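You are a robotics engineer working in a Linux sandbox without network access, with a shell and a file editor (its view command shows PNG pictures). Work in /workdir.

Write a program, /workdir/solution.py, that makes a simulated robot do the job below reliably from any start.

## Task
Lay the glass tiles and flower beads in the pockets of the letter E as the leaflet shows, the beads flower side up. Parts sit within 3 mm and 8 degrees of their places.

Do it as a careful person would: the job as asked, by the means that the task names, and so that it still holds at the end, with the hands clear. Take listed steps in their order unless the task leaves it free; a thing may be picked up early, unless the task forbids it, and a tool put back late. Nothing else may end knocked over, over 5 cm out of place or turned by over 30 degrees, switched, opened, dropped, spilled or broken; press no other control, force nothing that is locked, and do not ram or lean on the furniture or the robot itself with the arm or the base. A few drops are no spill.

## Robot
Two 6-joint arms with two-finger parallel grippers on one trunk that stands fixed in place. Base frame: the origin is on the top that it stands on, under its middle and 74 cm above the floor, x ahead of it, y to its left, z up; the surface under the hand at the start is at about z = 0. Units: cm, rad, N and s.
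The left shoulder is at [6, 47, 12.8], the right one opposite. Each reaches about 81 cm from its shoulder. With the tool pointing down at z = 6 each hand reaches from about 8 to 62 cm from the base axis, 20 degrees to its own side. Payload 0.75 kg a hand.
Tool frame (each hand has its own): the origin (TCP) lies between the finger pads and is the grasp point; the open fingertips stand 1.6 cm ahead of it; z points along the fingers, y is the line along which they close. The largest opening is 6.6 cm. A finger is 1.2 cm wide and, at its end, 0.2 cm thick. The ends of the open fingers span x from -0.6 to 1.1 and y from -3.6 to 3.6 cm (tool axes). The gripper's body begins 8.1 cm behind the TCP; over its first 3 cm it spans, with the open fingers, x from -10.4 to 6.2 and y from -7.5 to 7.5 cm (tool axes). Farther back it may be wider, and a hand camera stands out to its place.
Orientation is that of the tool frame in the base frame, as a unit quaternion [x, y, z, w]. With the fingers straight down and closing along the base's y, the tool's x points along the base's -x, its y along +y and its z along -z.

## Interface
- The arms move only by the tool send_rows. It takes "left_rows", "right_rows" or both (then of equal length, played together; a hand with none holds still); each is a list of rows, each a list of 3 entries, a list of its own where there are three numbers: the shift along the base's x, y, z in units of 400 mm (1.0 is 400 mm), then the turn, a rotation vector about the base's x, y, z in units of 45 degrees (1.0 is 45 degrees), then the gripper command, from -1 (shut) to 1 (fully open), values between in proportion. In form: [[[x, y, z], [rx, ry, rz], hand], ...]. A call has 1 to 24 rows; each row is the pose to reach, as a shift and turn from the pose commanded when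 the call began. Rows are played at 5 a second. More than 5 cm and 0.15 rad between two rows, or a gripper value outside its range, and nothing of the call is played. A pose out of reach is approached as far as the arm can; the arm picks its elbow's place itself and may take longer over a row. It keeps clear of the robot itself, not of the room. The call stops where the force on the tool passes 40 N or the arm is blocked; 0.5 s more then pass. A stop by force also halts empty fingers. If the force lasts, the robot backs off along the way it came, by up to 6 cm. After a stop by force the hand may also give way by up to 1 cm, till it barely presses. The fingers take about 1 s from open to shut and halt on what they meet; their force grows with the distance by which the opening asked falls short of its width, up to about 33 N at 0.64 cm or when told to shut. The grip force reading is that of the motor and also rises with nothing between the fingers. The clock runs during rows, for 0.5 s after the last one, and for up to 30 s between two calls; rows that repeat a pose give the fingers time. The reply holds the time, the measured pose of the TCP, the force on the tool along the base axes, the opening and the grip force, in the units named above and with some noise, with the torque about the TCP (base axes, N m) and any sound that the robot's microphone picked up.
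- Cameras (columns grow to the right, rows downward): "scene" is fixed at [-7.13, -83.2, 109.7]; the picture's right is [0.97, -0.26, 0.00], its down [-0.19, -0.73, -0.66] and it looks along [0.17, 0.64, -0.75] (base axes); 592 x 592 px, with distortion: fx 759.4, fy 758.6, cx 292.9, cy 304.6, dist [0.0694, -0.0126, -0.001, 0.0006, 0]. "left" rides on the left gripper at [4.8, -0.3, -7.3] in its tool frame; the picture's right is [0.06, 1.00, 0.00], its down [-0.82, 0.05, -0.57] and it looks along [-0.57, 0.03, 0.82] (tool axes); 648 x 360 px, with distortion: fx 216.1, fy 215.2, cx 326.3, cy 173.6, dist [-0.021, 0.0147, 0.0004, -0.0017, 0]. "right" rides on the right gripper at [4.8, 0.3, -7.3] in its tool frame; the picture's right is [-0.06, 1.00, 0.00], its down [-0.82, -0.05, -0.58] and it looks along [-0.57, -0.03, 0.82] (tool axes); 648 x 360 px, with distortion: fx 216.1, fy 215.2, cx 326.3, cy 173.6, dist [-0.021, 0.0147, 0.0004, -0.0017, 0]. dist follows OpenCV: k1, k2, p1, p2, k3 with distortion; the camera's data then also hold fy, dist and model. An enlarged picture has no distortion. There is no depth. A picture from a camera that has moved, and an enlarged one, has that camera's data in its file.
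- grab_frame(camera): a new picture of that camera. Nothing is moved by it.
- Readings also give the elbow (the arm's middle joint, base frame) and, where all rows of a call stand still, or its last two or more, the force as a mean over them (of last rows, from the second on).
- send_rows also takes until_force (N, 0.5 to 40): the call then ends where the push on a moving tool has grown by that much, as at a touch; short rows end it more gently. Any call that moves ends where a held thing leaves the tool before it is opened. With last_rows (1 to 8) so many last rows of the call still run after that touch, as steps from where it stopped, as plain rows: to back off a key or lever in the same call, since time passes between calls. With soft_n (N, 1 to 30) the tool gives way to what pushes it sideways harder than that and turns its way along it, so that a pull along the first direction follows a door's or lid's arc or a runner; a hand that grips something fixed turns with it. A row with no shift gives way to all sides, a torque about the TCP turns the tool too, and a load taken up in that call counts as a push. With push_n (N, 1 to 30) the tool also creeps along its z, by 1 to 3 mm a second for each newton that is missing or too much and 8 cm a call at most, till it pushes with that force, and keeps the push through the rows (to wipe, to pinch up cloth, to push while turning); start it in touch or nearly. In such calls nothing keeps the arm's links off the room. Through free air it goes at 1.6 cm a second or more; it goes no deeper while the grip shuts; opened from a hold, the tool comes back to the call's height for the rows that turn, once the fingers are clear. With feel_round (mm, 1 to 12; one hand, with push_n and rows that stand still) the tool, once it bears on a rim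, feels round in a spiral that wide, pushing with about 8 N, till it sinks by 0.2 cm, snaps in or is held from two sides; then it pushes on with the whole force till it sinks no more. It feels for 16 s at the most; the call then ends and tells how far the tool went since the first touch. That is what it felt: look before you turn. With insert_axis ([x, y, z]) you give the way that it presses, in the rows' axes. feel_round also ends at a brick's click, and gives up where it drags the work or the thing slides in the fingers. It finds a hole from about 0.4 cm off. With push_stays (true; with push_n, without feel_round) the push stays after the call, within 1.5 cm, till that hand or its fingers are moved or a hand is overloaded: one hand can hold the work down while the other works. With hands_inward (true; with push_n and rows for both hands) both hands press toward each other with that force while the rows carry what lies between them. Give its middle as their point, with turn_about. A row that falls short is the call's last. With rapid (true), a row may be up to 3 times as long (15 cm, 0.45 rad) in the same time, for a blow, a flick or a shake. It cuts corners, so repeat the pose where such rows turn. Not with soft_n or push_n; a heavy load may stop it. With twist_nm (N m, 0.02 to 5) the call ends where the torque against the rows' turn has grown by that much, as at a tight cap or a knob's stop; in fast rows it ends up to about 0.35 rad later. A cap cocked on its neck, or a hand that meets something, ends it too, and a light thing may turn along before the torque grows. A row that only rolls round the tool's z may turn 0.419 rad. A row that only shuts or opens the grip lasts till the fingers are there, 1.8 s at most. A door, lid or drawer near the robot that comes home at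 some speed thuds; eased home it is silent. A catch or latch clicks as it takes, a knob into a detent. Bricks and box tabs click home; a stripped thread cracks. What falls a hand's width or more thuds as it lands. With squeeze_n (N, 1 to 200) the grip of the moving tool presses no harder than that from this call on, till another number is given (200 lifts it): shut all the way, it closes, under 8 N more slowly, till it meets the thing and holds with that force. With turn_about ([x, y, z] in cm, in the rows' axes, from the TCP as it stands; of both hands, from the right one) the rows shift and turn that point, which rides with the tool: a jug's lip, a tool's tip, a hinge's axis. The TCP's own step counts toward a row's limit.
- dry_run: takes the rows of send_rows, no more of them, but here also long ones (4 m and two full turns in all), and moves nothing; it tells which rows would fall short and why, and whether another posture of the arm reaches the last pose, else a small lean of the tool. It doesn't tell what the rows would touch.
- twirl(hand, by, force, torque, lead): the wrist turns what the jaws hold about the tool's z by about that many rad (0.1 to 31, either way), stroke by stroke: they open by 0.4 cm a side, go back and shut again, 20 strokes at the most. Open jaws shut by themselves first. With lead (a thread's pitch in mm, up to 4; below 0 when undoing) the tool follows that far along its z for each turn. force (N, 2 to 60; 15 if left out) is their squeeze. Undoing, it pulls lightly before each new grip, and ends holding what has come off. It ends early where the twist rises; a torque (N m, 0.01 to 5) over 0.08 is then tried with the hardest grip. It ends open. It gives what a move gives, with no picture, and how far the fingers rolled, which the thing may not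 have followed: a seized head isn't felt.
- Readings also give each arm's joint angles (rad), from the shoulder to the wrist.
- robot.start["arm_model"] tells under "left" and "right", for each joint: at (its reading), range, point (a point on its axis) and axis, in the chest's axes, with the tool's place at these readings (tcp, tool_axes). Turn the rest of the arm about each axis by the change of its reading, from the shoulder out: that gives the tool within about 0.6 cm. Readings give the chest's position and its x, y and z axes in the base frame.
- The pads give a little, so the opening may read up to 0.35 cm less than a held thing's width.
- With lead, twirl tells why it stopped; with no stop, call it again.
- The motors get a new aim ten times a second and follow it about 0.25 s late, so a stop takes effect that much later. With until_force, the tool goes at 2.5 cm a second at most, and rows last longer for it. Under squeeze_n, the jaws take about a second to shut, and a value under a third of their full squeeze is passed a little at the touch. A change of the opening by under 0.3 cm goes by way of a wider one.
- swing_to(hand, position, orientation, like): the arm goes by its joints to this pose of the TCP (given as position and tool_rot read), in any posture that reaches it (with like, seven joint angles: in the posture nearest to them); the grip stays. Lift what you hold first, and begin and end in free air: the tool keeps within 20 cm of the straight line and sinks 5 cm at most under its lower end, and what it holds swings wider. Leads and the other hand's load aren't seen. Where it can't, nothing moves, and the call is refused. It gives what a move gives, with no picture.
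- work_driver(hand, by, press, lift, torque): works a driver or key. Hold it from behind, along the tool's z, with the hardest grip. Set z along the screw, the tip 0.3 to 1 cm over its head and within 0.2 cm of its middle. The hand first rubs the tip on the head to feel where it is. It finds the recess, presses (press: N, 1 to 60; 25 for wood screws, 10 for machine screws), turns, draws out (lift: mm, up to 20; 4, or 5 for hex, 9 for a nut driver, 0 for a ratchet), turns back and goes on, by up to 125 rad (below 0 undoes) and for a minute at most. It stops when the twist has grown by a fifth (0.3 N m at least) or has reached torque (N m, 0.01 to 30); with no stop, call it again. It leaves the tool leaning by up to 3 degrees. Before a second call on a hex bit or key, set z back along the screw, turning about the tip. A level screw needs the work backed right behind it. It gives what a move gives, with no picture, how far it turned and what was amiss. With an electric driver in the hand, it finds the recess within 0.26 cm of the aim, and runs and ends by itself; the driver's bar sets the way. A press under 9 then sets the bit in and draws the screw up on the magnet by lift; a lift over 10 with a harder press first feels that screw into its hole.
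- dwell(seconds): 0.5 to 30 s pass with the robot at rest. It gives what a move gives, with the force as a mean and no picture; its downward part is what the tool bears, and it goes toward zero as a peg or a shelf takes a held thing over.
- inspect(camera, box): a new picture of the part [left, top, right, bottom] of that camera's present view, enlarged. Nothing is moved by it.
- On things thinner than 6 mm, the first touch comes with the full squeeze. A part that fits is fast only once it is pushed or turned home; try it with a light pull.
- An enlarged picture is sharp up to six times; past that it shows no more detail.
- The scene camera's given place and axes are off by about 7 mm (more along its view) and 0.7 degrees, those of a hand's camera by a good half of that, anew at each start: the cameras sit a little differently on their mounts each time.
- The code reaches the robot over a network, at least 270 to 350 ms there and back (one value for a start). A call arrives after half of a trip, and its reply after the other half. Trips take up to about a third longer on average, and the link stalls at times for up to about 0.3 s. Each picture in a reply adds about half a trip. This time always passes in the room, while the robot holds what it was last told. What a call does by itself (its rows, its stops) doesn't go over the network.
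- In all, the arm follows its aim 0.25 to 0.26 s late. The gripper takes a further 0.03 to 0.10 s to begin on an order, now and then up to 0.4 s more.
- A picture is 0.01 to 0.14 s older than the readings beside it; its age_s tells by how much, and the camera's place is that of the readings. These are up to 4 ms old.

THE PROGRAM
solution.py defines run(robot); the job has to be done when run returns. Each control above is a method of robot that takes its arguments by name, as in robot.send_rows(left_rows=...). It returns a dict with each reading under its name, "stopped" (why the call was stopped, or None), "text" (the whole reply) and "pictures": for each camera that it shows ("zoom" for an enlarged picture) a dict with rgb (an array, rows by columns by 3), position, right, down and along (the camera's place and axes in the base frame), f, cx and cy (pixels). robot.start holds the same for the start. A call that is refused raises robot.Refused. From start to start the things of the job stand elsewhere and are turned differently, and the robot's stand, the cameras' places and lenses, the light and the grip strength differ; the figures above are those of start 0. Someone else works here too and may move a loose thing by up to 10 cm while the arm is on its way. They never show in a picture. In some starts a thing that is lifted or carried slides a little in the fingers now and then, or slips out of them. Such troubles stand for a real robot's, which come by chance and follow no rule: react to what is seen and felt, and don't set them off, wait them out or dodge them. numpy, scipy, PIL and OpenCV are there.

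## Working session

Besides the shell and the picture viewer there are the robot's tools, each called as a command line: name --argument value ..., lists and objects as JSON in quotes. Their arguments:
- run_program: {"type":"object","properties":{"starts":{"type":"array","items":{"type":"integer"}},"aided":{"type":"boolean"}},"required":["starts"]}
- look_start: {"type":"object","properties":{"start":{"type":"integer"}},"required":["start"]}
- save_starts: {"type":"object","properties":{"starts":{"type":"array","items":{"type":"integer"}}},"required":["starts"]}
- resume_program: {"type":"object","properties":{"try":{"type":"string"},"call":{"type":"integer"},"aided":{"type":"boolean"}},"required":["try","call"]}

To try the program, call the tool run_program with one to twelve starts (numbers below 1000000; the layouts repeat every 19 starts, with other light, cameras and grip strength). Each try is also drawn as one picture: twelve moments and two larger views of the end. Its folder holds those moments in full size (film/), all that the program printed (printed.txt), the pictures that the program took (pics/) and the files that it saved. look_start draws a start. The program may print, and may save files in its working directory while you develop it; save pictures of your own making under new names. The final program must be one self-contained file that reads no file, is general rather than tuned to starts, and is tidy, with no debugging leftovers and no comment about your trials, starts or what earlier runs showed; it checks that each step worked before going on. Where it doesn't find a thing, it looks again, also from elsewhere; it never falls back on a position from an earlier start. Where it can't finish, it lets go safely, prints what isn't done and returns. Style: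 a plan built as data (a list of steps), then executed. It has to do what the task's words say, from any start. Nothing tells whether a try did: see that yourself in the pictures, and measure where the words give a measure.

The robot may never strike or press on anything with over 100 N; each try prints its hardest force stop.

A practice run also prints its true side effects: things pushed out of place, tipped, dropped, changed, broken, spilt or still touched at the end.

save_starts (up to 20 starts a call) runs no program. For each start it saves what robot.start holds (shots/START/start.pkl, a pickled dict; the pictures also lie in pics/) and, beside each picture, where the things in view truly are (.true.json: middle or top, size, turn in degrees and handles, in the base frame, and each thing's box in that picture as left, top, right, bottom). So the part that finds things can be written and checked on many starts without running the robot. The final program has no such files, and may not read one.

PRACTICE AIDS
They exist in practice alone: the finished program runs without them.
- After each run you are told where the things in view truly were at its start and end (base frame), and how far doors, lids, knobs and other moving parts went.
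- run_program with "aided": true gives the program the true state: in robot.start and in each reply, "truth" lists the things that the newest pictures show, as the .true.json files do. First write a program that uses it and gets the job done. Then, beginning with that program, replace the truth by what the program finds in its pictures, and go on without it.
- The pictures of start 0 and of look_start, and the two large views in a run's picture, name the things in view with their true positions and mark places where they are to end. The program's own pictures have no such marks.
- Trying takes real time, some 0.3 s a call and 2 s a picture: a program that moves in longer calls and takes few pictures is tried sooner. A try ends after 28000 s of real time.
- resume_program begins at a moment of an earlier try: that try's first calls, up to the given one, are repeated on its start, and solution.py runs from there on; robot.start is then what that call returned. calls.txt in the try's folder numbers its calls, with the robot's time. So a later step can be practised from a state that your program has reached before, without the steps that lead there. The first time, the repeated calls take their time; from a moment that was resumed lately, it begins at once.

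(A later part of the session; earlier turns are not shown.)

```bash
cd /workdir; ls -R runs/003_start4; cat runs/003_start4/calls.txt; cut -c1-600 runs/003_start4/printed.txt | head -90
```

```text
runs/003_start4:
calls.txt
film
film.png
pics
printed.txt
solution.py

runs/003_start4/film:
00_0s.png
01_0s.png
02_0s.png
03_7s.png
04_7s.png
05_7s.png
06_7s.png
07_7s.png
08_7s.png
09_10s.png
10_10s.png
11_10s.png

runs/003_start4/pics:
000_left.json
000_left.png
000_right.json
000_right.png
000_scene.json
000_scene.png
001_zoom.json
001_zoom.png
002_zoom.json
002_zoom.png
003_zoom.json
003_zoom.png
004_zoom.json
004_zoom.png
012_left.json
012_left.png
013_zoom.json
013_zoom.png
015_zoom.json
015_zoom.png
1 0.2 s inspect
2 0.7 s inspect
3 1.2 s inspect
4 1.7 s inspect
5 2.3 s dry_run
6 2.6 s dry_run
7 2.9 s dry_run
8 3.2 s dry_run
9 4.9 s send_rows
10 6.7 s dwell
11 7.0 s grab_frame
12 7.5 s inspect
13 9.3 s send_rows
14 9.7 s inspect
/workdir/runs/003_start4 ['Refused', 'start']
[{'name': 'pocketed ee letter', 'centre': [30.7, -1.6, 1.3], 'size': [13.2, 22.2, 2.5], 'yaw': -93.0, 'tilt': 0, 'foot_top_z': [0.0, 2.5]}, {'name': 'glass tile', 'centre': [15.7, 8.4, 0.6], 'size': [2.2, 2.2, 1.2], 'yaw': 178.0, 'tilt': 0, 'foot_top_z': [0.0, 1.2]}, {'name': 'glass tile', 'centre': [23.8, 37.2, 0.6], 'size': [2.2, 2.2, 1.2], 'yaw': 87.0, 'tilt': 0, 'foot_top_z': [0.0, 1.2]}, {'name': 'glass tile', 'centre': [39.7, 16.0, 0.6], 'size': [2.2, 2.2, 1.2], 'yaw': 177.0, 'tilt': 0, 'foot_top_z': [0.0, 1.2]}, {'name': 'flower bead', 'centre': [23.8, 15.0, 1.0], 'size': [2.2, 2.2, 1.2
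5.94 times; it has an f, cx and cy of its own
{'zoom': {'position': array([ -3.69,   0.63, 105.97]), 'right': array([-0.1426, -0.9898,  0.    ]), 'down': array([-0.9648,  0.139 , -0.2232]), 'along': array([ 0.2209, -0.0318, -0.9748]), 'f': 3561.3, 'cx': 254.1, 'cy': 1208.5, 'age_s': 0.123, 'rgb': (592, 592, 3)}}
1.77 times; it has an f, cx and cy of its own
{'zoom': {'position': array([28.63, 11.  , 28.71]), 'right': array([-0.0525,  0.9986,  0.0102]), 'down': array([0.823 , 0.0375, 0.5668]), 'along': array([ 0.5657,  0.0382, -0.8238]), 'f': 383.0, 'cx': 325.3, 'cy': 311.9, 'age_s': 0.045, 'rgb': (359, 648, 3)}}
0.99 times; it has an f, cx and cy of its own
{'zoom': {'position': array([28.63, 11.  , 28.71]), 'right': array([-0.0525,  0.9986,  0.0102]), 'down': array([0.823 , 0.0375, 0.5668]), 'along': array([ 0.5657,  0.0382, -0.8238]), 'f': 213.2, 'cx': 323.8, 'cy': 173.4, 'age_s': 0.032, 'rgb': (359, 648, 3)}}
-20 left hand would fall short: row 1 (row 1: the arm is stretched; short by 4.7 cm and 0.0 rad; no clear posture reaches the last pose from here; it does with the tool turned by [-0.524, 0.0, 0.0] rad about the base axes) dict_keys(['stopped', 'text', 'left hand would fall short', 'truth', 'pictures'])
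-25 left hand would fall short: row 1 (row 1: the arm is stretched; short by 12.2 cm and 0.0 rad; no clear posture reaches the last pose from here) dict_keys(['stopped', 'text', 'left hand would fall short', 'truth', 'pictures'])
-30 left hand would fall short: row 1 (row 1: the arm is stretched; short by 18.2 cm and 0.0 rad; no clear posture reaches the last pose from here) dict_keys(['stopped', 'text', 'left hand would fall short', 'truth', 'pictures'])
-35 left hand would fall short: row 1 (row 1: the arm is stretched; short by 24.0 cm and 0.0 rad; no clear posture reaches the last pose from here) dict_keys(['stopped', 'text', 'left hand would fall short', 'truth', 'pictures'])
0.9742519855499268 clock: 4.9
left_position: [33.44, -0.4, 11.54]
left_tool_rot: [0.006, 1.0, 0.004, -0.003]
left_ft_force: [-6.0, 10.0, -1.6]
left_ft_torque: [-0.18, -0.09, 0.01]
left_grip_width: 6.59
left_grasp_force: 0.1
left_joint angles: [1.045, 0.761, 0.0, 0.773, 0.003, 1.616, 1.031]
left_elbow: [18.5, 25.4, 30.4]
right_position: [30.06, -18.48, 24.54]
right_tool_rot: [-0.003, 1.0, -0.004, -0.005]
right_ft_force: [1.5, 1.2, 1.9]
right_ft_torque: [-0.12, 0.05, -0.02]
right_grip_width: 6.59
right_grasp_force: 0.0
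right_joint angles: [0.869, 0.058, 0.0, 1.445, 0.002, 1.655, 0.864]
right_elbow: [10.9, -41.19, 42.4]
left joints allow a turn about the tool's z of: [4.014, -1.92]
chest position: [-0.0, -0.0, 12.81]
chest axes: [[1.0, 0.0, 0.0], [0.0, 1.0, 0.0], [0.0, 0.0, 1.0]] dict_keys([]) dict_keys(['stopped', 'text', 'clock', 'left_position', 'left_tool_rot', 'left_ft_force', 'left_ft_torque', 'left_grip_width', 'left_grasp_force', 'left_joint angles', 'left_elbow', 'right_position', 'right_tool_rot', 'right_ft_force', 'right_ft_torque', 'right_grip_width', 'right_grasp_force', 'right_joint angles', 'right_elbow', "left joints allow a turn about the tool's z of", 'chest position', 'chest axes', 'truth', 'pictures'])
clock: 6.7
left_position: [33.47, -0.45, 11.56]
left_tool_rot: [0.006, 1.0, 0.003, -0.003]
left_ft_force: [-6.1, 9.0, -2.3]
left_mean force: [-5.71, 9.75, -2.34]
left_ft_torque: [-0.19, -0.08, 0.0]
left_grip_width: 6.59
left_grasp_force: 0.0
left_joint angles: [1.045, 0.763, 0.0, 0.77, 0.003, 1.618, 1.033]
left_elbow: [18.59, 25.3, 30.41]
right_position: [30.05, -18.49, 24.54]
right_tool_rot: [-0.003, 1.0, -0.004, -0.005]
right_ft_force: [0.8, 0.8, 1.2]
right_mean force: [1.29, 1.43, 1.11]
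right_ft_torque: [-0.1, 0.03, -0.01]
right_grip_width: 6.59
right_grasp_force: 0.0
right_joint angles: [0.869, 0.058, 0.0, 1.445, 0.002, 1.655, 0.864]
right_elbow: [10.9, -41.19, 42.4]
chest position: [-0.0, -0.0, 12.81]
chest axes: [[1.0, 0.0, 0.0], [0.0, 1.0, 0.0], [0.0, 0.0, 1.0]] dict_keys([])
taken dict_keys(['left'])
clock: 9.3
left_position: [33.51, -0.54, 11.51]
left_tool_rot: [0.006, 1.0, 0.005, -0.004]
left_ft_force: [-5.1, 8.5, -1.9]
left_mean force: [-4.75, 8.38, -1.82]
left_ft_torque: [-0.16, -0.06, 0.0]
left_grip_width: 2.27
left_grasp_force: 0.0
left_joint angles: [1.045, 0.773, 0.0, 0.752, 0.003, 1.63, 1.033]
left_elbow: [18.6, 25.19, 30.11]
right_position: [30.05, -18.49, 24.53]
right_tool_rot: [-0.003, 1.0, -0.004, -0.005]
right_ft_force: [-0.5, 1.1, 1.0]
right_mean force: [0.77, 0.97, 0.93]
right_ft_torque: [-0.09, 0.05, -0.01]
right_grip_width: 6.59
right_grasp_force: 0.1
right_joint angles: [0.869, 0.056, 0.0, 1.445, 0.002, 1.655, 0.864]
right_elbow: [10.9, -41.19, 42.4]
left joints allow a turn about the tool's z of: [4.014, -1.92]
chest position: [-0.0, -0.0, 12.81]
chest axes: [[1.0, 0.0, 0.0], [0.0, 1.0, 0.0], [0.0, 0.0, 1.0]] dict_keys([])
```

View /workdir/runs/003_start4/film.png

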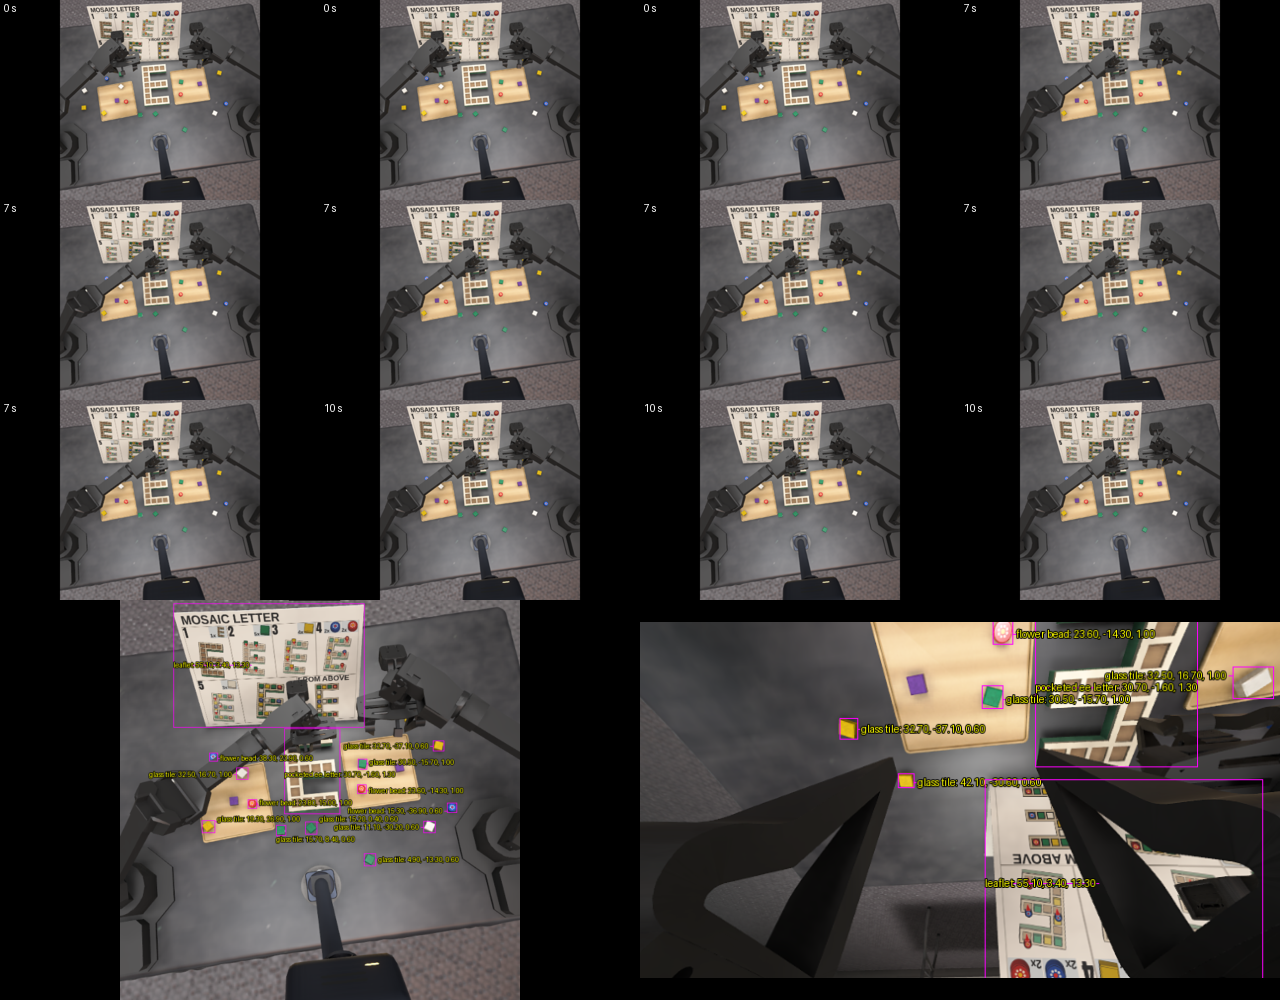

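```bash
cd /workdir; cat > mont.py <<'EOF'
import sys,cv2,numpy as np
def mont(files,out,cols=2,scale=1.0,label=True):
    ims=[]
    for f in files:
        im=cv2.imread(f) if isinstance(f,str) else f
        if scale!=1: im=cv2.resize(im,None,fx=scale,fy=scale,interpolation=cv2.INTER_AREA if scale<1 else cv2.INTER_CUBIC)
        if label and isinstance(f,str): cv2.putText(im,f.split('/')[-1][:-4],(3,14),0,0.5,(255,0,255),1)
        ims.append(im)
    h=max(i.shape[0] for i in ims); w=max(i.shape[1] for i in ims)
    rows=(len(ims)+cols-1)//cols
    M=np.zeros((rows*h,cols*w,3),np.uint8)
    for k,im in enumerate(ims):
        M[k//cols*h:k//cols*h+im.shape[0],k%cols*w:k%cols*w+im.shape[1]]=im
    cv2.imwrite(out,M)
if __name__=='__main__':
    mont(sys.argv[3:],'/workdir/pics/v.png',int(sys.argv[1]),float(sys.argv[2]))
EOF
python3 mont.py 2 1 runs/003_start4/pics/{001_zoom,002_zoom,003_zoom,012_left,013_zoom,015_zoom}.png
```

```text
(no output)
```

View /workdir/pics/v.png

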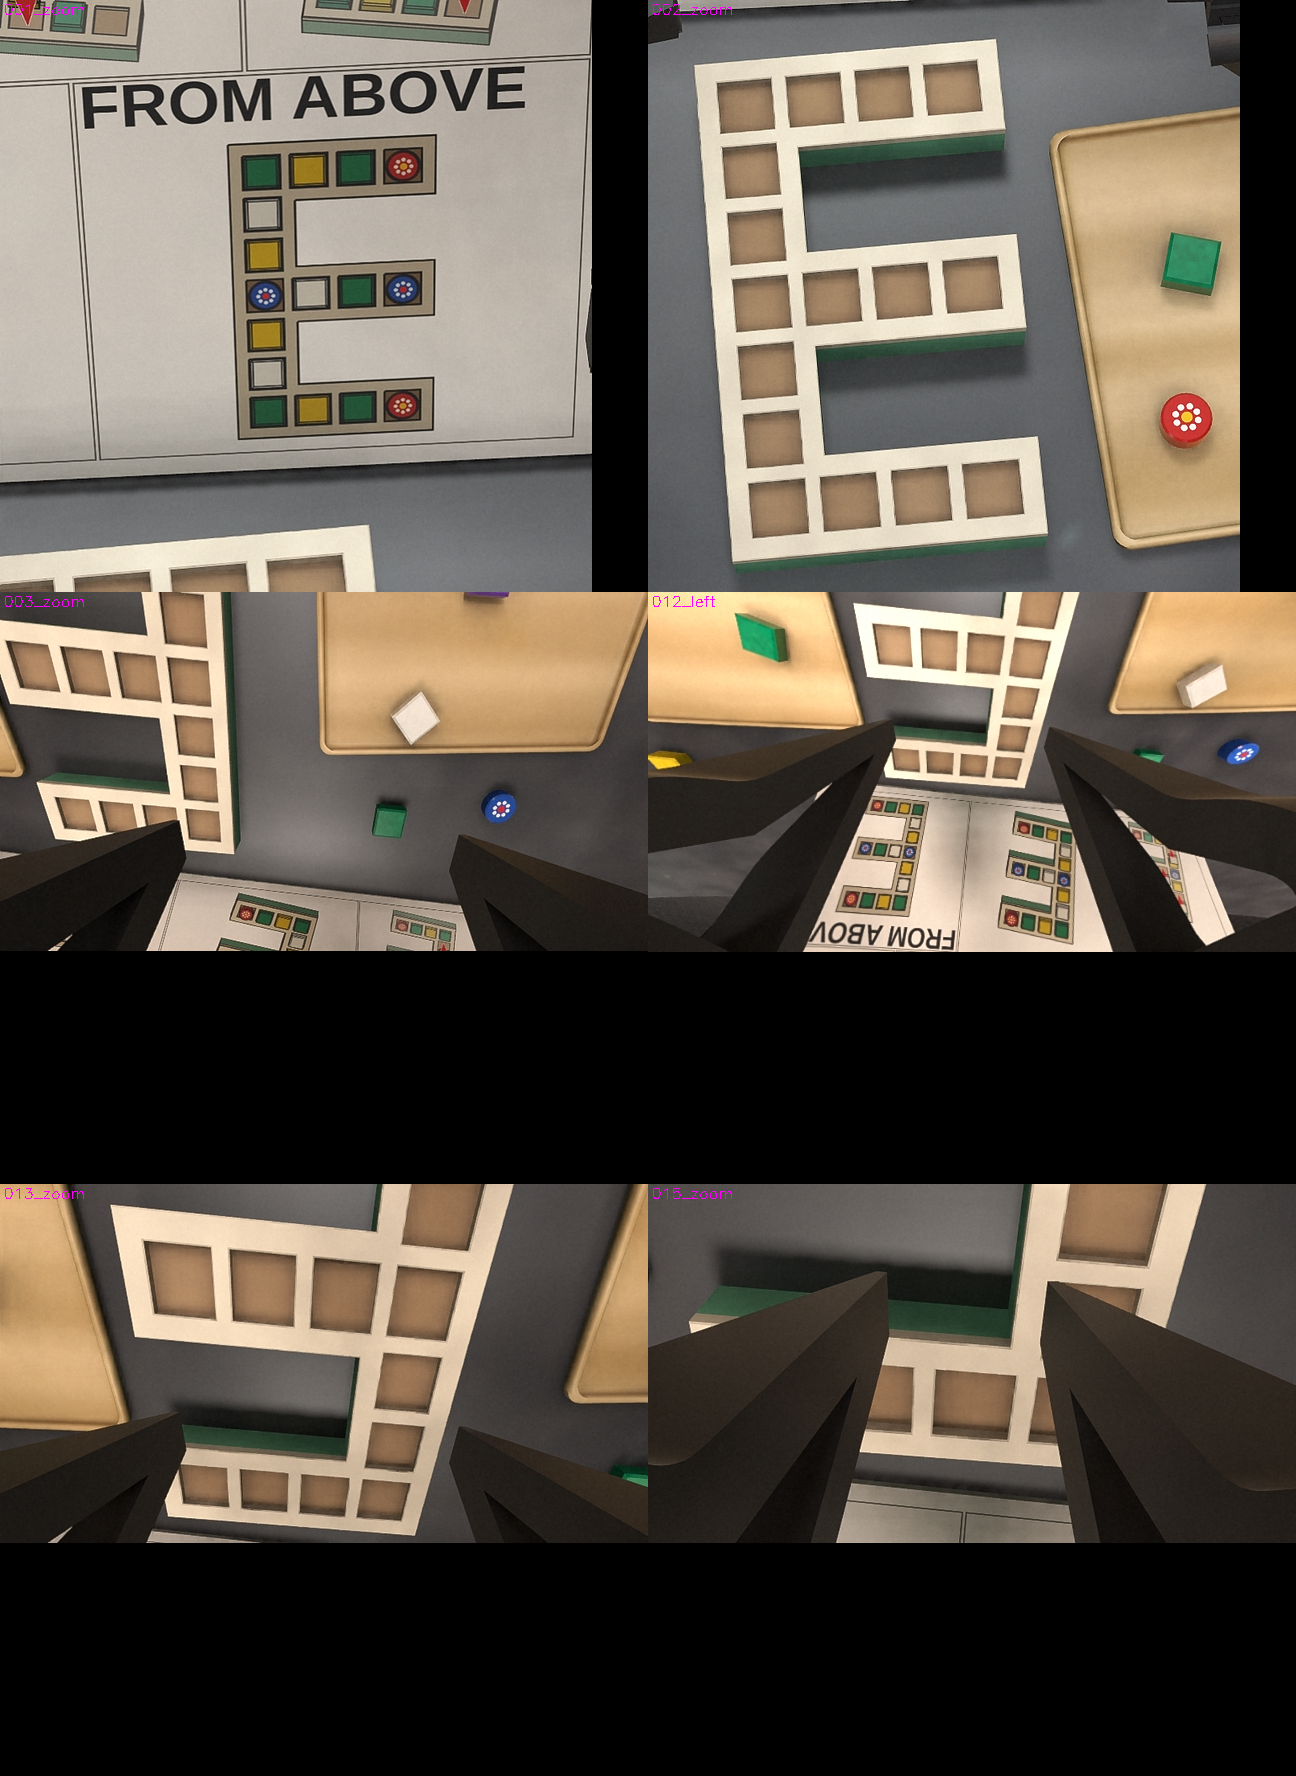

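```bash
cd /workdir; cat > m1.py <<'EOF'
import cv2,numpy as np,json
im=cv2.imread('runs/003_start4/pics/002_zoom.png'); print(open('runs/003_start4/pics/002_zoom.json').read())
src=np.float32([[695-648,66],[996-648,39],[1048-648,532],[733-648,563]])
g=cv2.cvtColor(im,cv2.COLOR_BGR2GRAY)
src=cv2.cornerSubPix(g,src.reshape(-1,1,2),(4,4),(-1,-1),(3,40,0.001)).reshape(-1,2); print(src)
S=50
dst=np.float32([[1,1],[14.2,1],[14.2,23.2],[1,23.2]])*S
H=cv2.getPerspectiveTransform(src,dst)
w=cv2.warpPerspective(im,H,(int(15.2*S),int(24.2*S)),flags=cv2.INTER_CUBIC)
b=w[:,:,0].astype(float)
def edges(p):
    d=np.gradient(p); out=[]
    for i in range(2,len(d)-2):
        if abs(d[i])>8 and abs(d[i])==np.abs(d[i-2:i+3]).max():
            o=(abs(d[i-1])-abs(d[i+1]))/(2*(abs(d[i-1])+abs(d[i+1])-2*abs(d[i])))
            out.append((round((i+o)/S-1,3),int(d[i])))
    return out
for v in (2.1,11.1,20.1): print(edges(b[int((v+.5)*S):int((v+1.5)*S)].mean(0)))
for u in (2.1,11.1): print(edges(b[:,int((u+.5)*S):int((u+1.5)*S)].mean(1)))
import pickle
d=pickle.load(open('shots/0/start.pkl','rb'))
for s in ('left','right'):
    m=d['arm_model'][s]; P=np.array(m['point']); print(s,np.linalg.norm(P[3]-P[1]),np.linalg.norm(P[5]-P[3]),np.linalg.norm(P[5]-m['tcp']))
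    a=P[3]-P[1]; b_=P[5]-P[3]
    print(np.arctan2(np.hypot(*a[:2]),a[2]),m['at'][1],np.arccos(a@b_/np.linalg.norm(a)/np.linalg.norm(b_)),m['at'][3])
EOF
python3 m1.py
```

```text
{"position": [-3.69, 0.63, 105.97], "right": [-0.1426, -0.9898, 0.0], "down": [-0.9648, 0.139, -0.2232], "along": [0.2209, -0.0318, -0.9748], "f": 2537.9, "cx": 266.1, "cy": 526.3, "age_s": 0.067}
[[ 45.807762  64.65754 ]
 [347.32666   38.582363]
 [399.44504  532.8962  ]
 [ 84.17107  561.4534  ]]
[(np.float64(0.005), 27), (np.float64(0.916), -39), (np.float64(3.297), 33), (np.float64(3.908), -32), (np.float64(6.285), 39), (np.float64(6.911), -33), (np.float64(9.289), 35), (np.float64(9.916), -37), (np.float64(12.306), 36), (np.float64(13.198), -30)]
[(np.float64(-0.008), 34), (np.float64(0.909), -39), (np.float64(3.288), 34), (np.float64(3.91), -33), (np.float64(6.295), 32), (np.float64(6.914), -33), (np.float64(9.301), 35), (np.float64(9.917), -37), (np.float64(12.306), 35), (np.float64(13.206), -40)]
[(np.float64(-0.005), 35), (np.float64(0.9), -38), (np.float64(3.301), 29), (np.float64(3.901), -29), (np.float64(6.294), 29), (np.float64(6.912), -35), (np.float64(9.294), 34), (np.float64(9.913), -30), (np.float64(12.292), 37), (np.float64(13.209), -40)]
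[(np.float64(-0.003), 35), (np.float64(0.916), -35), (np.float64(3.277), 44), (np.float64(3.918), -38), (np.float64(6.278), 44), (np.float64(6.916), -41), (np.float64(9.27), 42), (np.float64(9.914), -35), (np.float64(12.273), 43), (np.float64(12.907), -38), (np.float64(15.27), 38), (np.float64(15.911), -34), (np.float64(18.277), 41), (np.float64(18.91), -40), (np.float64(21.276), 40), (np.float64(22.189), -32), (np.float64(22.306), -14)]
[(np.float64(-0.003), 44), (np.float64(0.074), -9), (np.float64(0.922), -40), (np.float64(3.281), 42), (np.float64(4.199), -35), (np.float64(4.395), -12), (np.float64(8.993), 42), (np.float64(9.915), -36), (np.float64(12.279), 42), (np.float64(13.194), -31), (np.float64(13.276), 9), (np.float64(13.348), -14), (np.float64(17.997), 48), (np.float64(18.919), -41), (np.float64(21.283), 39), (np.float64(22.196), -38), (np.float64(22.314), -13)]
left 30.58776552806694 29.994707866555395 19.97218565906095
0.6729088296079547 0.477 0.5420294468419058 0.73793
right 30.588952254041 30.005879423872916 19.97228830154422
0.4143873572790516 0.21852 0.9407838964633628 1.13673
```

```bash
cd /workdir; cat > solution.py <<'EOF'
import numpy as np, pickle, time, os
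from scipy.spatial.transform import Rotation as Rot
LOG=[]
class Arm:
    def __init__(s,robot,side):
        s.robot,s.side=robot,side
        r=robot.start
        s.p=np.array(r[side+'_position'],float); s.R=Rot.from_quat(r[side+'_tool_rot']); s.g=1.0
    def play(s,poses,tag='',**kw):
        rows=[[list((p-s.p)/40),list((R*s.R.inv()).as_rotvec()/(np.pi/4)),g] for p,R,g in poses]
        r=s.robot.send_rows(**{s.side+'_rows':rows},**kw)
        s.p,s.R,s.g=poses[-1]
        s.r=r
        LOG.append(dict(kind='move',tag=tag,side=s.side,cp=s.p.copy(),cq=s.R.as_quat(),r={k:v for k,v in r.items() if k not in('pictures','truth')}))
        if r['stopped']: print('stopped',r['stopped'])
        return r
    def go(s,p,R=None,g=None,hold=0,tag='',**kw):
        p=np.array(p,float); R=s.R if R is None else R; g=s.g if g is None else g
        rv=(R*s.R.inv()).as_rotvec()
        n=int(max(1,np.ceil(np.linalg.norm(p-s.p)/3),np.ceil(np.linalg.norm(rv)/0.14)))
        poses=[(s.p+(p-s.p)*i/n,Rot.from_rotvec(rv*i/n)*s.R,g) for i in range(1,n+1)]+[(p,R,g)]*hold
        for k in range(0,len(poses),24): r=s.play(poses[k:k+24],tag,**kw)
        return r
    def look(s,tag,box=(134,0,514,211)):
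        r=s.robot.inspect(camera=s.side,box=list(box))
        LOG.append(dict(kind='pic',tag=tag,side=s.side,pic=r['pictures']['zoom'],r={k:v for k,v in s.r.items() if k not in('pictures','truth')}))
def down(yaw,pitch=0):
    return Rot.from_euler('z',yaw,degrees=True)*Rot.from_quat([0,1,0,0])*Rot.from_euler('y',pitch,degrees=True)
def run(robot):
    t0=time.time()
    L=Arm(robot,'left'); Rr=Arm(robot,'right')
    Rr.go([20,-35,25],down(0))
    for yaw,pitch,p in [(0,0,[33,2,8]),(0,0,[26,2,8]),(0,0,[26,2,14]),(-90,0,[30,-3,8]),(-90,0,[22,-3,8]),(-90,-20,[30,-3,8]),(-90,20,[30,-3,8]),(-45,0,[30,-3,8]),(45,0,[30,2,8]),(0,0,[30,2,6])]:
        L.go(p,down(yaw,pitch),g=0.0,hold=3,tag='pose'); L.look('pose')
    print('poses',time.time()-t0); t0=time.time()
    p0=L.p.copy()
    for ax in range(3):
        for k,d in enumerate([1,2,3,4,5,6,7,8,7,6,5,4,3,2,1,0,-1,-2,-3,-4,-3,-2,-1,0]):
            L.go(p0+np.eye(3)[ax]*d*0.15,hold=2,tag='step%d'%ax)
            if k%4==3: L.look('step%d'%ax)
    print('steps',time.time()-t0); t0=time.time()
    Rr.go([20,-35,25],down(0))
    L.go([20,35,25],down(0))
    for yaw,pitch,p in [(0,0,[33,0,8]),(0,0,[26,0,8]),(90,0,[30,2,8]),(90,20,[30,2,8]),(-45,0,[30,-3,8])]:
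        Rr.go(p,down(yaw,pitch),g=0.0,hold=3,tag='pose'); Rr.look('pose')
    pickle.dump(LOG,open('log.pkl','wb'))
EOF
```

```text
(no output)
```

run_program --starts '[4]'

```text
start 4: the program ran to its end; ended at 171 s after 123 calls; force stops 0; side effects: none; picture: runs/004_start4/film.png
truly, at the start (base frame, cm): pocketed ee letter middle [30.7, -1.6, 1.3], turned -93.0 degrees; glass tile middle [15.7, 8.4, 0.6], turned 178.0 degrees; glass tile middle [23.8, 37.2, 0.6], turned 87.0 degrees; glass tile middle [39.7, 16.0, 0.6], turned 177.0 degrees; flower bead middle [23.8, 15.0, 1.0], turned 142.0 degrees; glass tile middle [33.1, 36.2, 0.6], turned -65.0 degrees; glass tile middle [19.3, 26.9, 1.0], turned 122.0 degrees; flower bead middle [38.3, 23.9, 0.6], turned 169.0 degrees; glass tile middle [32.5, 16.7, 1.0], turned -47.0 degrees; glass tile middle [30.5, -15.7, 1.0], turned -20.0 degrees; flower bead middle [15.3, -36.9, 0.6], turned -178.0 degrees; glass tile middle [32.7, -37.1, 0.6], turned 66.0 degrees; glass tile middle [11.1, -30.2, 0.6], turned 146.0 degrees; glass tile middle [15.2, 0.4, 0.6], turned -57.0 degrees; glass tile middle [42.1, -30.6, 0.6], turned -96.0 degrees; glass tile middle [4.9, -13.3, 0.6], turned 143.0 degrees
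truly, at the end (base frame, cm): pocketed ee letter middle [30.7, -1.6, 1.3], turned -93.0 degrees; glass tile middle [15.7, 8.4, 0.6], turned 178.0 degrees; glass tile middle [23.8, 37.2, 0.6], turned 87.0 degrees; glass tile middle [39.7, 16.0, 0.6], turned 177.0 degrees; flower bead middle [23.8, 15.0, 1.0], turned 142.0 degrees; glass tile middle [33.1, 36.2, 0.6], turned -65.0 degrees; glass tile middle [19.3, 26.9, 1.0], turned 122.0 degrees; flower bead middle [38.3, 23.9, 0.6], turned 169.0 degrees; glass tile middle [32.5, 16.7, 1.0], turned -47.0 degrees; glass tile middle [30.5, -15.7, 1.0], turned -20.0 degrees; flower bead middle [15.3, -36.9, 0.6], turned -178.0 degrees; glass tile middle [32.7, -37.1, 0.6], turned 66.0 degrees; glass tile middle [11.1, -30.2, 0.6], turned 146.0 degrees; glass tile middle [15.2, 0.4, 0.6], turned -57.0 degrees; glass tile middle [42.1, -30.6, 0.6], turned -96.0 degrees; glass tile middle [4.9, -13.3, 0.6], turned 143.0 degrees
poses 28.94915795326233
steps 84.69316673278809
```

```bash
cd /workdir; cat > a1.py <<'EOF'
import pickle,numpy as np,cv2
from scipy.spatial.transform import Rotation as Rot
from mont import mont
np.set_printoptions(precision=2,suppress=True,linewidth=200)
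LOG=pickle.load(open('runs/004_start4/log.pkl','rb'))
ims=[]
for e in LOG:
    s=e['side']; r=e['r']
    if e['kind']=='move':
        p=np.array(r[s+'_position']); R=Rot.from_quat(r[s+'_tool_rot'])
        print(e['tag'],s[0],e['cp'],p,'err',p-e['cp'],np.degrees((R*Rot.from_quat(e['cq']).inv()).as_rotvec()),'F',np.array(r[s+'_ft_force']), np.round(np.array(r[s+'_joint angles'])[[0,1,3,4,5,6]]*1000).astype(int))
    elif e['tag']=='pose': ims.append(e['pic']['rgb'][:,:,::-1].copy())
mont(ims,'pics/v.png',3,0.8)
EOF
python3 a1.py
```

```text
 r [ 20. -35.  25.] [ 20.25 -34.79  25.41] err [0.25 0.21 0.41] [ 0.46 -0.34  0.  ] F [2.2 3.  3. ] [ 707 -569 2002    2 1698  707]
pose l [33.  2.  8.] [32.84  2.41  8.11] err [-0.16  0.41  0.11] [ 0.34 -0.11 -0.34] F [-4.3  7.1 -0.4] [1031  637 1112   -3 1398 1025]
pose l [26.  2.  8.] [25.86  2.33  7.1 ] err [-0.14  0.33 -0.9 ] [ 1.03  0.11 -0.34] F [ 4.6 -9.2 -0.5] [1155  538 1319   -5 1304 1150]
pose l [26.  2. 14.] [25.89  2.29 12.88] err [-0.11  0.29 -1.12] [ 1.15  0.11 -0.23] F [-0.3 -0.5 -2.9] [1154  496 1192   -5 1473 1150]
pose l [30. -3.  8.] [29.75 -2.89  8.  ] err [-0.25  0.11  0.  ] [0.16 1.3  0.32] F [-5.  10.5 -1.6] [1119  794  831   19 1531 -449]
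pose l [22. -3.  8.] [21.81 -2.62  6.66] err [-0.19  0.38 -1.34] [ 1.62  1.62 -0.  ] F [ 1.4 -7.4 -1.7] [1255  674 1094   19 1408 -321]
pose l [30. -3.  8.] [30.07 -2.61  6.71] err [ 0.07  0.39 -1.29] [ 1.52  1.85 -0.24] F [ 5.1 -9.  -0.2] [1052  572 1307  218 1005 -611]
pose l [30. -3.  8.] [29.89 -2.76  7.91] err [-0.11  0.24 -0.09] [-9.53  1.71  0.14] F [-1.6  3.6  0.6] [1141 1103  250  -54 1969 -449]
pose l [30. -3.  8.] [29.93 -2.55  6.66] err [-0.07  0.45 -1.34] [-5.73 -5.44 -0.01] F [  5.  -10.6  -0.2] [1136  660 1126  -45 1225  361]
pose l [30.  2.  8.] [29.82  2.31  7.49] err [-0.18  0.31 -0.51] [ 7.91 -7.41 -0.73] F [ 0.9  1.7 -1.4] [1150  635 1145 -175 1435 1951]
pose l [30.  2.  6.] [29.72  2.42  4.97] err [-0.28  0.42 -1.03] [ 1.15 -9.29 -0.23] F [ 4.  -9.2 -1.4] [1143  569 1349 -168 1178 1201]
step0 l [30.15  2.    6.  ] [29.72  2.42  5.01] err [-0.43  0.42 -0.99] [ 0.92 -9.29 -0.23] F [ 1.5 -3.6 -2.8] [1143  567 1349 -168 1178 1199]
step0 l [30.3  2.   6. ] [29.89  2.51  5.05] err [-0.41  0.51 -0.95] [ 0.92 -9.4  -0.34] F [ 0.7 -1.9 -2.2] [1140  567 1349 -168 1178 1194]
step0 l [30.45  2.    6.  ] [29.91  2.5   5.09] err [-0.54  0.5  -0.91] [ 0.92 -9.4  -0.34] F [-0.4  0.4 -1.7] [1140  567 1349 -168 1178 1194]
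step0 l [30.6  2.   6. ] [30.11  2.43  5.24] err [-0.49  0.43 -0.76] [ 0.8  -9.52 -0.34] F [-2.4  2.1 -3. ] [1136  565 1344 -168 1178 1190]
step0 l [30.75  2.    6.  ] [30.35  2.48  5.32] err [-0.4   0.48 -0.68] [ 0.69 -9.64 -0.23] F [-1.1  2.7 -2.2] [1131  565 1342 -168 1178 1187]
step0 l [30.9  2.   6. ] [30.45  2.41  5.44] err [-0.45  0.41 -0.56] [ 0.46 -9.64 -0.23] F [-1.9  3.4 -1.5] [1131  565 1339 -168 1178 1185]
step0 l [31.05  2.    6.  ] [30.7   2.41  5.6 ] err [-0.35  0.41 -0.4 ] [ 0.23 -9.76 -0.23] F [-2.   4.6 -1.2] [1126  565 1333 -168 1178 1180]
step0 l [31.2  2.   6. ] [30.87  2.39  5.71] err [-0.33  0.39 -0.29] [ 0.11 -9.76 -0.23] F [-3.2  3.9 -1.9] [1122  565 1328 -168 1180 1176]
step0 l [31.05  2.    6.  ] [30.88  2.38  5.73] err [-0.17  0.38 -0.27] [ 0.11 -9.76 -0.23] F [-0.7  1.1 -0.8] [1122  565 1328 -168 1182 1176]
step0 l [30.9  2.   6. ] [30.87  2.38  5.73] err [-0.03  0.38 -0.27] [ 0.11 -9.76 -0.23] F [ 2.  -2.6 -0.4] [1122  565 1328 -168 1182 1176]
step0 l [30.75  2.    6.  ] [30.84  2.39  5.73] err [ 0.09  0.39 -0.27] [ 0.11 -9.76 -0.23] F [ 1.5 -3.4  0.4] [1124  565 1328 -168 1182 1176]
step0 l [30.6  2.   6. ] [30.58  2.43  5.55] err [-0.02  0.43 -0.45] [ 0.46 -9.64 -0.23] F [ 2.5 -4.6  0.5] [1127  565 1335 -168 1182 1182]
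step0 l [30.45  2.    6.  ] [30.4   2.35  5.55] err [-0.05  0.35 -0.45] [ 0.46 -9.76 -0.34] F [ 3.  -5.9 -0.4] [1131  565 1335 -168 1180 1185]
step0 l [30.3  2.   6. ] [30.18  2.41  5.39] err [-0.12  0.41 -0.61] [ 0.69 -9.64 -0.34] F [ 3.3 -6.7  0.4] [1134  564 1342 -168 1180 1189]
step0 l [30.15  2.    6.  ] [30.04  2.38  5.41] err [-0.11  0.38 -0.59] [ 0.57 -9.64 -0.34] F [ 2.7 -5.3 -0.8] [1138  564 1342 -168 1180 1190]
step0 l [30.  2.  6.] [29.93  2.42  5.34] err [-0.07  0.42 -0.66] [ 0.8  -9.52 -0.34] F [ 3.2 -6.4 -0.6] [1140  564 1346 -168 1178 1192]
step0 l [29.85  2.    6.  ] [29.8   2.36  5.34] err [-0.05  0.36 -0.66] [ 0.69 -9.52 -0.34] F [ 4.2 -7.6 -1.2] [1143  562 1347 -168 1178 1196]
step0 l [29.7  2.   6. ] [29.61  2.51  5.12] err [-0.09  0.51 -0.88] [ 0.92 -9.4  -0.34] F [ 4.2 -8.  -1.3] [1145  562 1356 -168 1176 1199]
step0 l [29.55  2.    6.  ] [29.5   2.46  5.14] err [-0.05  0.46 -0.86] [ 0.92 -9.4  -0.34] F [ 3.5 -7.8 -1.5] [1147  560 1358 -169 1175 1203]
step0 l [29.4  2.   6. ] [29.42  2.43  5.1 ] err [ 0.02  0.43 -0.9 ] [ 0.8  -9.4  -0.34] F [ 4.  -6.7 -1.3] [1148  560 1358 -169 1175 1204]
step0 l [29.55  2.    6.  ] [29.41  2.43  5.13] err [-0.14  0.43 -0.87] [ 0.8  -9.4  -0.34] F [ 2.5 -6.2 -1.1] [1148  560 1360 -169 1175 1204]
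step0 l [29.7  2.   6. ] [29.41  2.41  5.18] err [-0.29  0.41 -0.82] [ 0.8  -9.52 -0.34] F [ 1.7 -1.  -1.9] [1148  559 1360 -169 1175 1204]
step0 l [29.85  2.    6.  ] [29.55  2.48  5.2 ] err [-0.3   0.48 -0.8 ] [ 0.8  -9.52 -0.23] F [ 0.7 -0.3 -1.2] [1147  559 1358 -169 1175 1203]
step0 l [30.  2.  6.] [29.62  2.49  5.23] err [-0.38  0.49 -0.77] [ 0.8  -9.52 -0.34] F [ 0.5 -0.6 -2.1] [1145  559 1358 -169 1175 1199]
step1 l [30.    2.15  6.  ] [29.63  2.49  5.27] err [-0.37  0.34 -0.73] [ 0.8  -9.52 -0.23] F [ 3.3 -5.1 -0.5] [1145  557 1358 -169 1175 1199]
step1 l [30.   2.3  6. ] [29.6   2.63  5.12] err [-0.4   0.33 -0.88] [ 1.03 -9.4  -0.34] F [ 3.9 -8.7 -1.8] [1143  557 1365 -169 1171 1199]
step1 l [30.    2.45  6.  ] [29.67  2.81  5.01] err [-0.33  0.36 -0.99] [ 1.03 -9.4  -0.34] F [ 3.8 -8.9 -1.6] [1141  557 1370 -169 1171 1197]
step1 l [30.   2.6  6. ] [29.6   2.91  5.02] err [-0.4   0.31 -0.98] [ 1.03 -9.29 -0.34] F [ 4.7 -9.5 -1.4] [1141  552 1377 -169 1168 1197]
step1 l [30.    2.75  6.  ] [29.67  3.12  5.03] err [-0.33  0.37 -0.97] [ 1.03 -9.29 -0.34] F [ 5.1 -9.4 -1.6] [1138  546 1384 -169 1164 1196]
step1 l [30.   2.9  6. ] [29.64  3.29  5.04] err [-0.36  0.39 -0.96] [ 1.03 -9.29 -0.34] F [ 3.9 -9.1 -1.2] [1138  541 1395 -169 1159 1196]
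step1 l [30.    3.05  6.  ] [29.69  3.38  4.99] err [-0.31  0.33 -1.01] [ 1.03 -9.29 -0.34] F [ 3.3 -9.1 -1.5] [1136  539 1400 -169 1155 1196]
step1 l [30.   3.2  6. ] [29.64  3.52  5.05] err [-0.36  0.32 -0.95] [ 0.92 -9.4  -0.34] F [ 3.5 -9.1 -1.3] [1136  532 1408 -169 1152 1194]
step1 l [30.    3.05  6.  ] [29.65  3.52  5.09] err [-0.35  0.47 -0.91] [ 0.92 -9.4  -0.34] F [ 0.3 -2.2 -1.3] [1134  532 1408 -169 1152 1194]
step1 l [30.   2.9  6. ] [29.67  3.45  5.17] err [-0.33  0.55 -0.83] [ 0.8  -9.4  -0.34] F [-0.1  1.4 -3. ] [1134  532 1407 -169 1152 1194]
step1 l [30.    2.75  6.  ] [29.78  3.22  5.45] err [-0.22  0.47 -0.55] [ 0.34 -9.76 -0.23] F [-1.7  4.2 -2.1] [1134  531 1396 -169 1154 1194]
step1 l [30.   2.6  6. ] [29.82  3.15  5.62] err [-0.18  0.55 -0.38] [ 0.23 -9.76 -0.11] F [-3.   3.9 -1.9] [1134  531 1391 -169 1157 1194]
step1 l [30.    2.45  6.  ] [29.92  2.94  5.91] err [-0.08  0.49 -0.09] [ 0.   -9.87 -0.11] F [-2.6  6.5 -0.6] [1136  531 1381 -169 1161 1194]
step1 l [30.   2.3  6. ] [29.84  2.81  6.05] err [-0.16  0.51  0.05] [ 0.   -9.87 -0.23] F [-3.   6.7 -0.4] [1138  532 1377 -169 1164 1194]
step1 l [30.    2.15  6.  ] [29.8   2.65  6.07] err [-0.2   0.5   0.07] [-0.11 -9.87 -0.34] F [-3.2  7.1 -0.4] [1140  536 1370 -169 1168 1194]
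step1 l [30.  2.  6.] [29.84  2.56  6.13] err [-0.16  0.56  0.13] [ 0.   -9.98 -0.34] F [-2.4  7.  -0.6] [1140  539 1361 -169 1173 1194]
step1 l [30.    1.85  6.  ] [29.9   2.32  6.1 ] err [-0.1   0.47  0.1 ] [-0.11 -9.98 -0.34] F [-2.4  6.   0.3] [1141  546 1351 -169 1176 1196]
step1 l [30.   1.7  6. ] [29.8   2.1   6.07] err [-0.2   0.4   0.07] [-0.11 -9.98 -0.34] F [-2.7  8.1  0.8] [1145  552 1340 -169 1180 1197]
step1 l [30.    1.55  6.  ] [29.89  1.99  6.05] err [-0.11  0.44  0.05] [-0.11 -9.98 -0.34] F [-3.1  7.6  0.3] [1145  557 1333 -169 1182 1197]
step1 l [30.   1.4  6. ] [29.85  1.9   6.05] err [-0.15  0.5   0.05] [-0.11 -9.98 -0.34] F [-4.2  7.  -0.7] [1147  559 1330 -169 1183 1197]
step1 l [30.    1.55  6.  ] [29.86  1.88  6.05] err [-0.14  0.33  0.05] [-0.11 -9.98 -0.34] F [-2.1  4.7  0.8] [1147  560 1328 -169 1185 1197]
step1 l [30.   1.7  6. ] [29.8   1.95  5.93] err [-0.2   0.25 -0.07] [ 0.   -9.87 -0.34] F [ 1.8 -3.3  2.1] [1147  560 1332 -169 1185 1197]
step1 l [30.    1.85  6.  ] [29.73  2.16  5.64] err [-0.27  0.31 -0.36] [ 0.34 -9.76 -0.46] F [ 1.5 -4.9  1.9] [1147  560 1342 -169 1180 1197]
step1 l [30.  2.  6.] [29.71  2.29  5.51] err [-0.29  0.29 -0.49] [ 0.57 -9.76 -0.34] F [ 2.4 -6.1 -0.4] [1145  560 1347 -169 1178 1197]
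step2 l [30.    2.    6.15] [29.71  2.32  5.5 ] err [-0.29  0.32 -0.65] [ 0.57 -9.76 -0.34] F [ 1.7 -4.5 -0.8] [1145  559 1347 -169 1178 1197]
step2 l [30.   2.   6.3] [29.7   2.37  5.5 ] err [-0.3   0.37 -0.8 ] [ 0.69 -9.64 -0.34] F [ 0.7 -1.  -2.1] [1145  559 1347 -169 1182 1197]
step2 l [30.    2.    6.45] [29.69  2.4   5.53] err [-0.31  0.4  -0.92] [ 0.8  -9.64 -0.34] F [ 0.3  0.1 -2.6] [1145  559 1347 -169 1183 1197]
step2 l [30.   2.   6.6] [29.67  2.42  5.6 ] err [-0.33  0.42 -1.  ] [ 0.92 -9.52 -0.34] F [ 0.9 -1.4 -3. ] [1145  557 1347 -169 1187 1197]
step2 l [30.    2.    6.75] [29.66  2.54  5.67] err [-0.34  0.54 -1.08] [ 1.15 -9.4  -0.46] F [-0.3 -0.9 -3.1] [1143  557 1346 -169 1194 1194]
step2 l [30.   2.   6.9] [29.67  2.55  5.74] err [-0.33  0.55 -1.16] [ 1.15 -9.4  -0.46] F [-0.2 -0.9 -3.7] [1143  557 1344 -169 1196 1194]
step2 l [30.    2.    7.05] [29.67  2.55  5.82] err [-0.33  0.55 -1.23] [ 1.26 -9.4  -0.34] F [ 0.1 -1.  -4.3] [1143  555 1342 -169 1199 1194]
step2 l [30.   2.   7.2] [29.7  2.5  6. ] err [-0.3  0.5 -1.2] [ 1.15 -9.52 -0.46] F [-0.5 -0.4 -4.2] [1143  555 1337 -169 1204 1194]
step2 l [30.    2.    7.05] [29.73  2.48  6.06] err [-0.27  0.48 -0.99] [ 1.03 -9.52 -0.34] F [ 1.6 -3.  -2.2] [1143  553 1337 -169 1204 1194]
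step2 l [30.   2.   6.9] [29.74  2.46  6.09] err [-0.26  0.46 -0.81] [ 1.03 -9.52 -0.34] F [ 1.6 -4.6 -1.1] [1143  553 1337 -169 1204 1194]
step2 l [30.    2.    6.75] [29.77  2.38  6.11] err [-0.23  0.38 -0.64] [ 0.8  -9.64 -0.34] F [ 2.6 -4.9 -1.3] [1143  553 1337 -169 1199 1194]
step2 l [30.   2.   6.6] [29.79  2.34  6.12] err [-0.21  0.34 -0.48] [ 0.69 -9.76 -0.34] F [ 1.8 -4.3 -0.2] [1143  552 1337 -169 1197 1194]
step2 l [30.    2.    6.45] [29.78  2.34  6.03] err [-0.22  0.34 -0.42] [ 0.57 -9.76 -0.46] F [ 3.  -5.8 -0.1] [1143  552 1342 -169 1190 1194]
step2 l [30.   2.   6.3] [29.78  2.32  6.03] err [-0.22  0.32 -0.27] [ 0.46 -9.76 -0.46] F [ 1.7 -3.4  0.5] [1143  552 1342 -169 1189 1194]
step2 l [30.    2.    6.15] [29.78  2.33  5.91] err [-0.22  0.33 -0.24] [ 0.23 -9.76 -0.46] F [ 2.7 -4.5  0.8] [1143  552 1347 -169 1182 1194]
step2 l [30.  2.  6.] [29.78  2.32  5.9 ] err [-0.22  0.32 -0.1 ] [ 0.23 -9.76 -0.46] F [ 0.7 -1.4  1.1] [1143  552 1347 -169 1180 1194]
step2 l [30.    2.    5.85] [29.78  2.27  5.83] err [-0.22  0.27 -0.02] [ 0.11 -9.87 -0.46] F [-0.3 -1.4  0. ] [1143  552 1351 -169 1173 1196]
step2 l [30.   2.   5.7] [29.77  2.27  5.73] err [-0.23  0.27  0.03] [ 0.11 -9.76 -0.34] F [ 1.9 -2.5  1.4] [1143  552 1353 -169 1171 1197]
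step2 l [30.    2.    5.55] [29.73  2.34  5.54] err [-0.27  0.34 -0.01] [ 0.11 -9.76 -0.34] F [ 1.5 -2.4  1.6] [1143  552 1360 -169 1166 1197]
step2 l [30.   2.   5.4] [29.74  2.33  5.51] err [-0.26  0.33  0.11] [ 0.11 -9.76 -0.34] F [ 1.1 -2.6  1.1] [1143  552 1360 -169 1162 1197]
step2 l [30.    2.    5.55] [29.74  2.36  5.5 ] err [-0.26  0.36 -0.05] [ 0.11 -9.76 -0.34] F [-0.2  0.8  1. ] [1143  552 1361 -169 1162 1197]
step2 l [30.   2.   5.7] [29.75  2.37  5.5 ] err [-0.25  0.37 -0.2 ] [ 0.11 -9.76 -0.34] F [-0.8  1.6 -0.2] [1143  552 1361 -169 1162 1197]
step2 l [30.    2.    5.85] [29.72  2.42  5.49] err [-0.28  0.42 -0.36] [ 0.23 -9.87 -0.34] F [-1.1  3.6 -0.5] [1143  552 1361 -169 1166 1197]
step2 l [30.  2.  6.] [29.71  2.46  5.51] err [-0.29  0.46 -0.49] [ 0.34 -9.64 -0.34] F [-1.7  3.2 -1.4] [1143  552 1360 -169 1169 1197]
 r [ 20. -35.  25.] [ 20.07 -35.04  25.29] err [ 0.07 -0.04  0.29] [ 0.11 -0.11  0.  ] F [-0.2  0.1  0. ] [ 703 -576 2011    0 1703  703]
 l [20. 35. 25.] [19.96 35.   25.27] err [-0.04  0.    0.27] [ -0.46 -10.1   -0.11] F [ 1.2 -1.2  0.1] [ 846 -665 2073 -124 1609  829]
pose r [33.  0.  8.] [33.06 -0.56  7.81] err [ 0.06 -0.56 -0.19] [-0.46  0.    0.  ] F [ -5.  -10.1  -2.3] [1044  712  986   -3 1449 1044]
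pose r [26.  0.  8.] [25.91 -0.25  6.96] err [-0.09 -0.25 -1.04] [-1.49  0.34  0.23] F [ 5.3 11.6 -1. ] [1169  614 1190   -5 1363 1168]
pose r [30.  2.  8.] [29.7   1.75  7.78] err [-0.3  -0.25 -0.22] [-0.24  1.22 -0.16] F [-3.3 -8.7 -0.5] [1112  742  935   16 1480 -457]
pose r [30.  2.  8.] [29.88  1.73  7.64] err [-0.12 -0.27 -0.36] [ 6.19  1.38 -0.57] F [-3.7 -7.7 -0.5] [1143 1086  300  -84 1984 -449]
pose r [30. -3.  8.] [29.86 -3.27  6.83] err [-0.14 -0.27 -1.17] [-6.16 -4.4  -0.01] F [ 4.1  7.9 -0.8] [1119  606 1216 -119 1386 1929]
```

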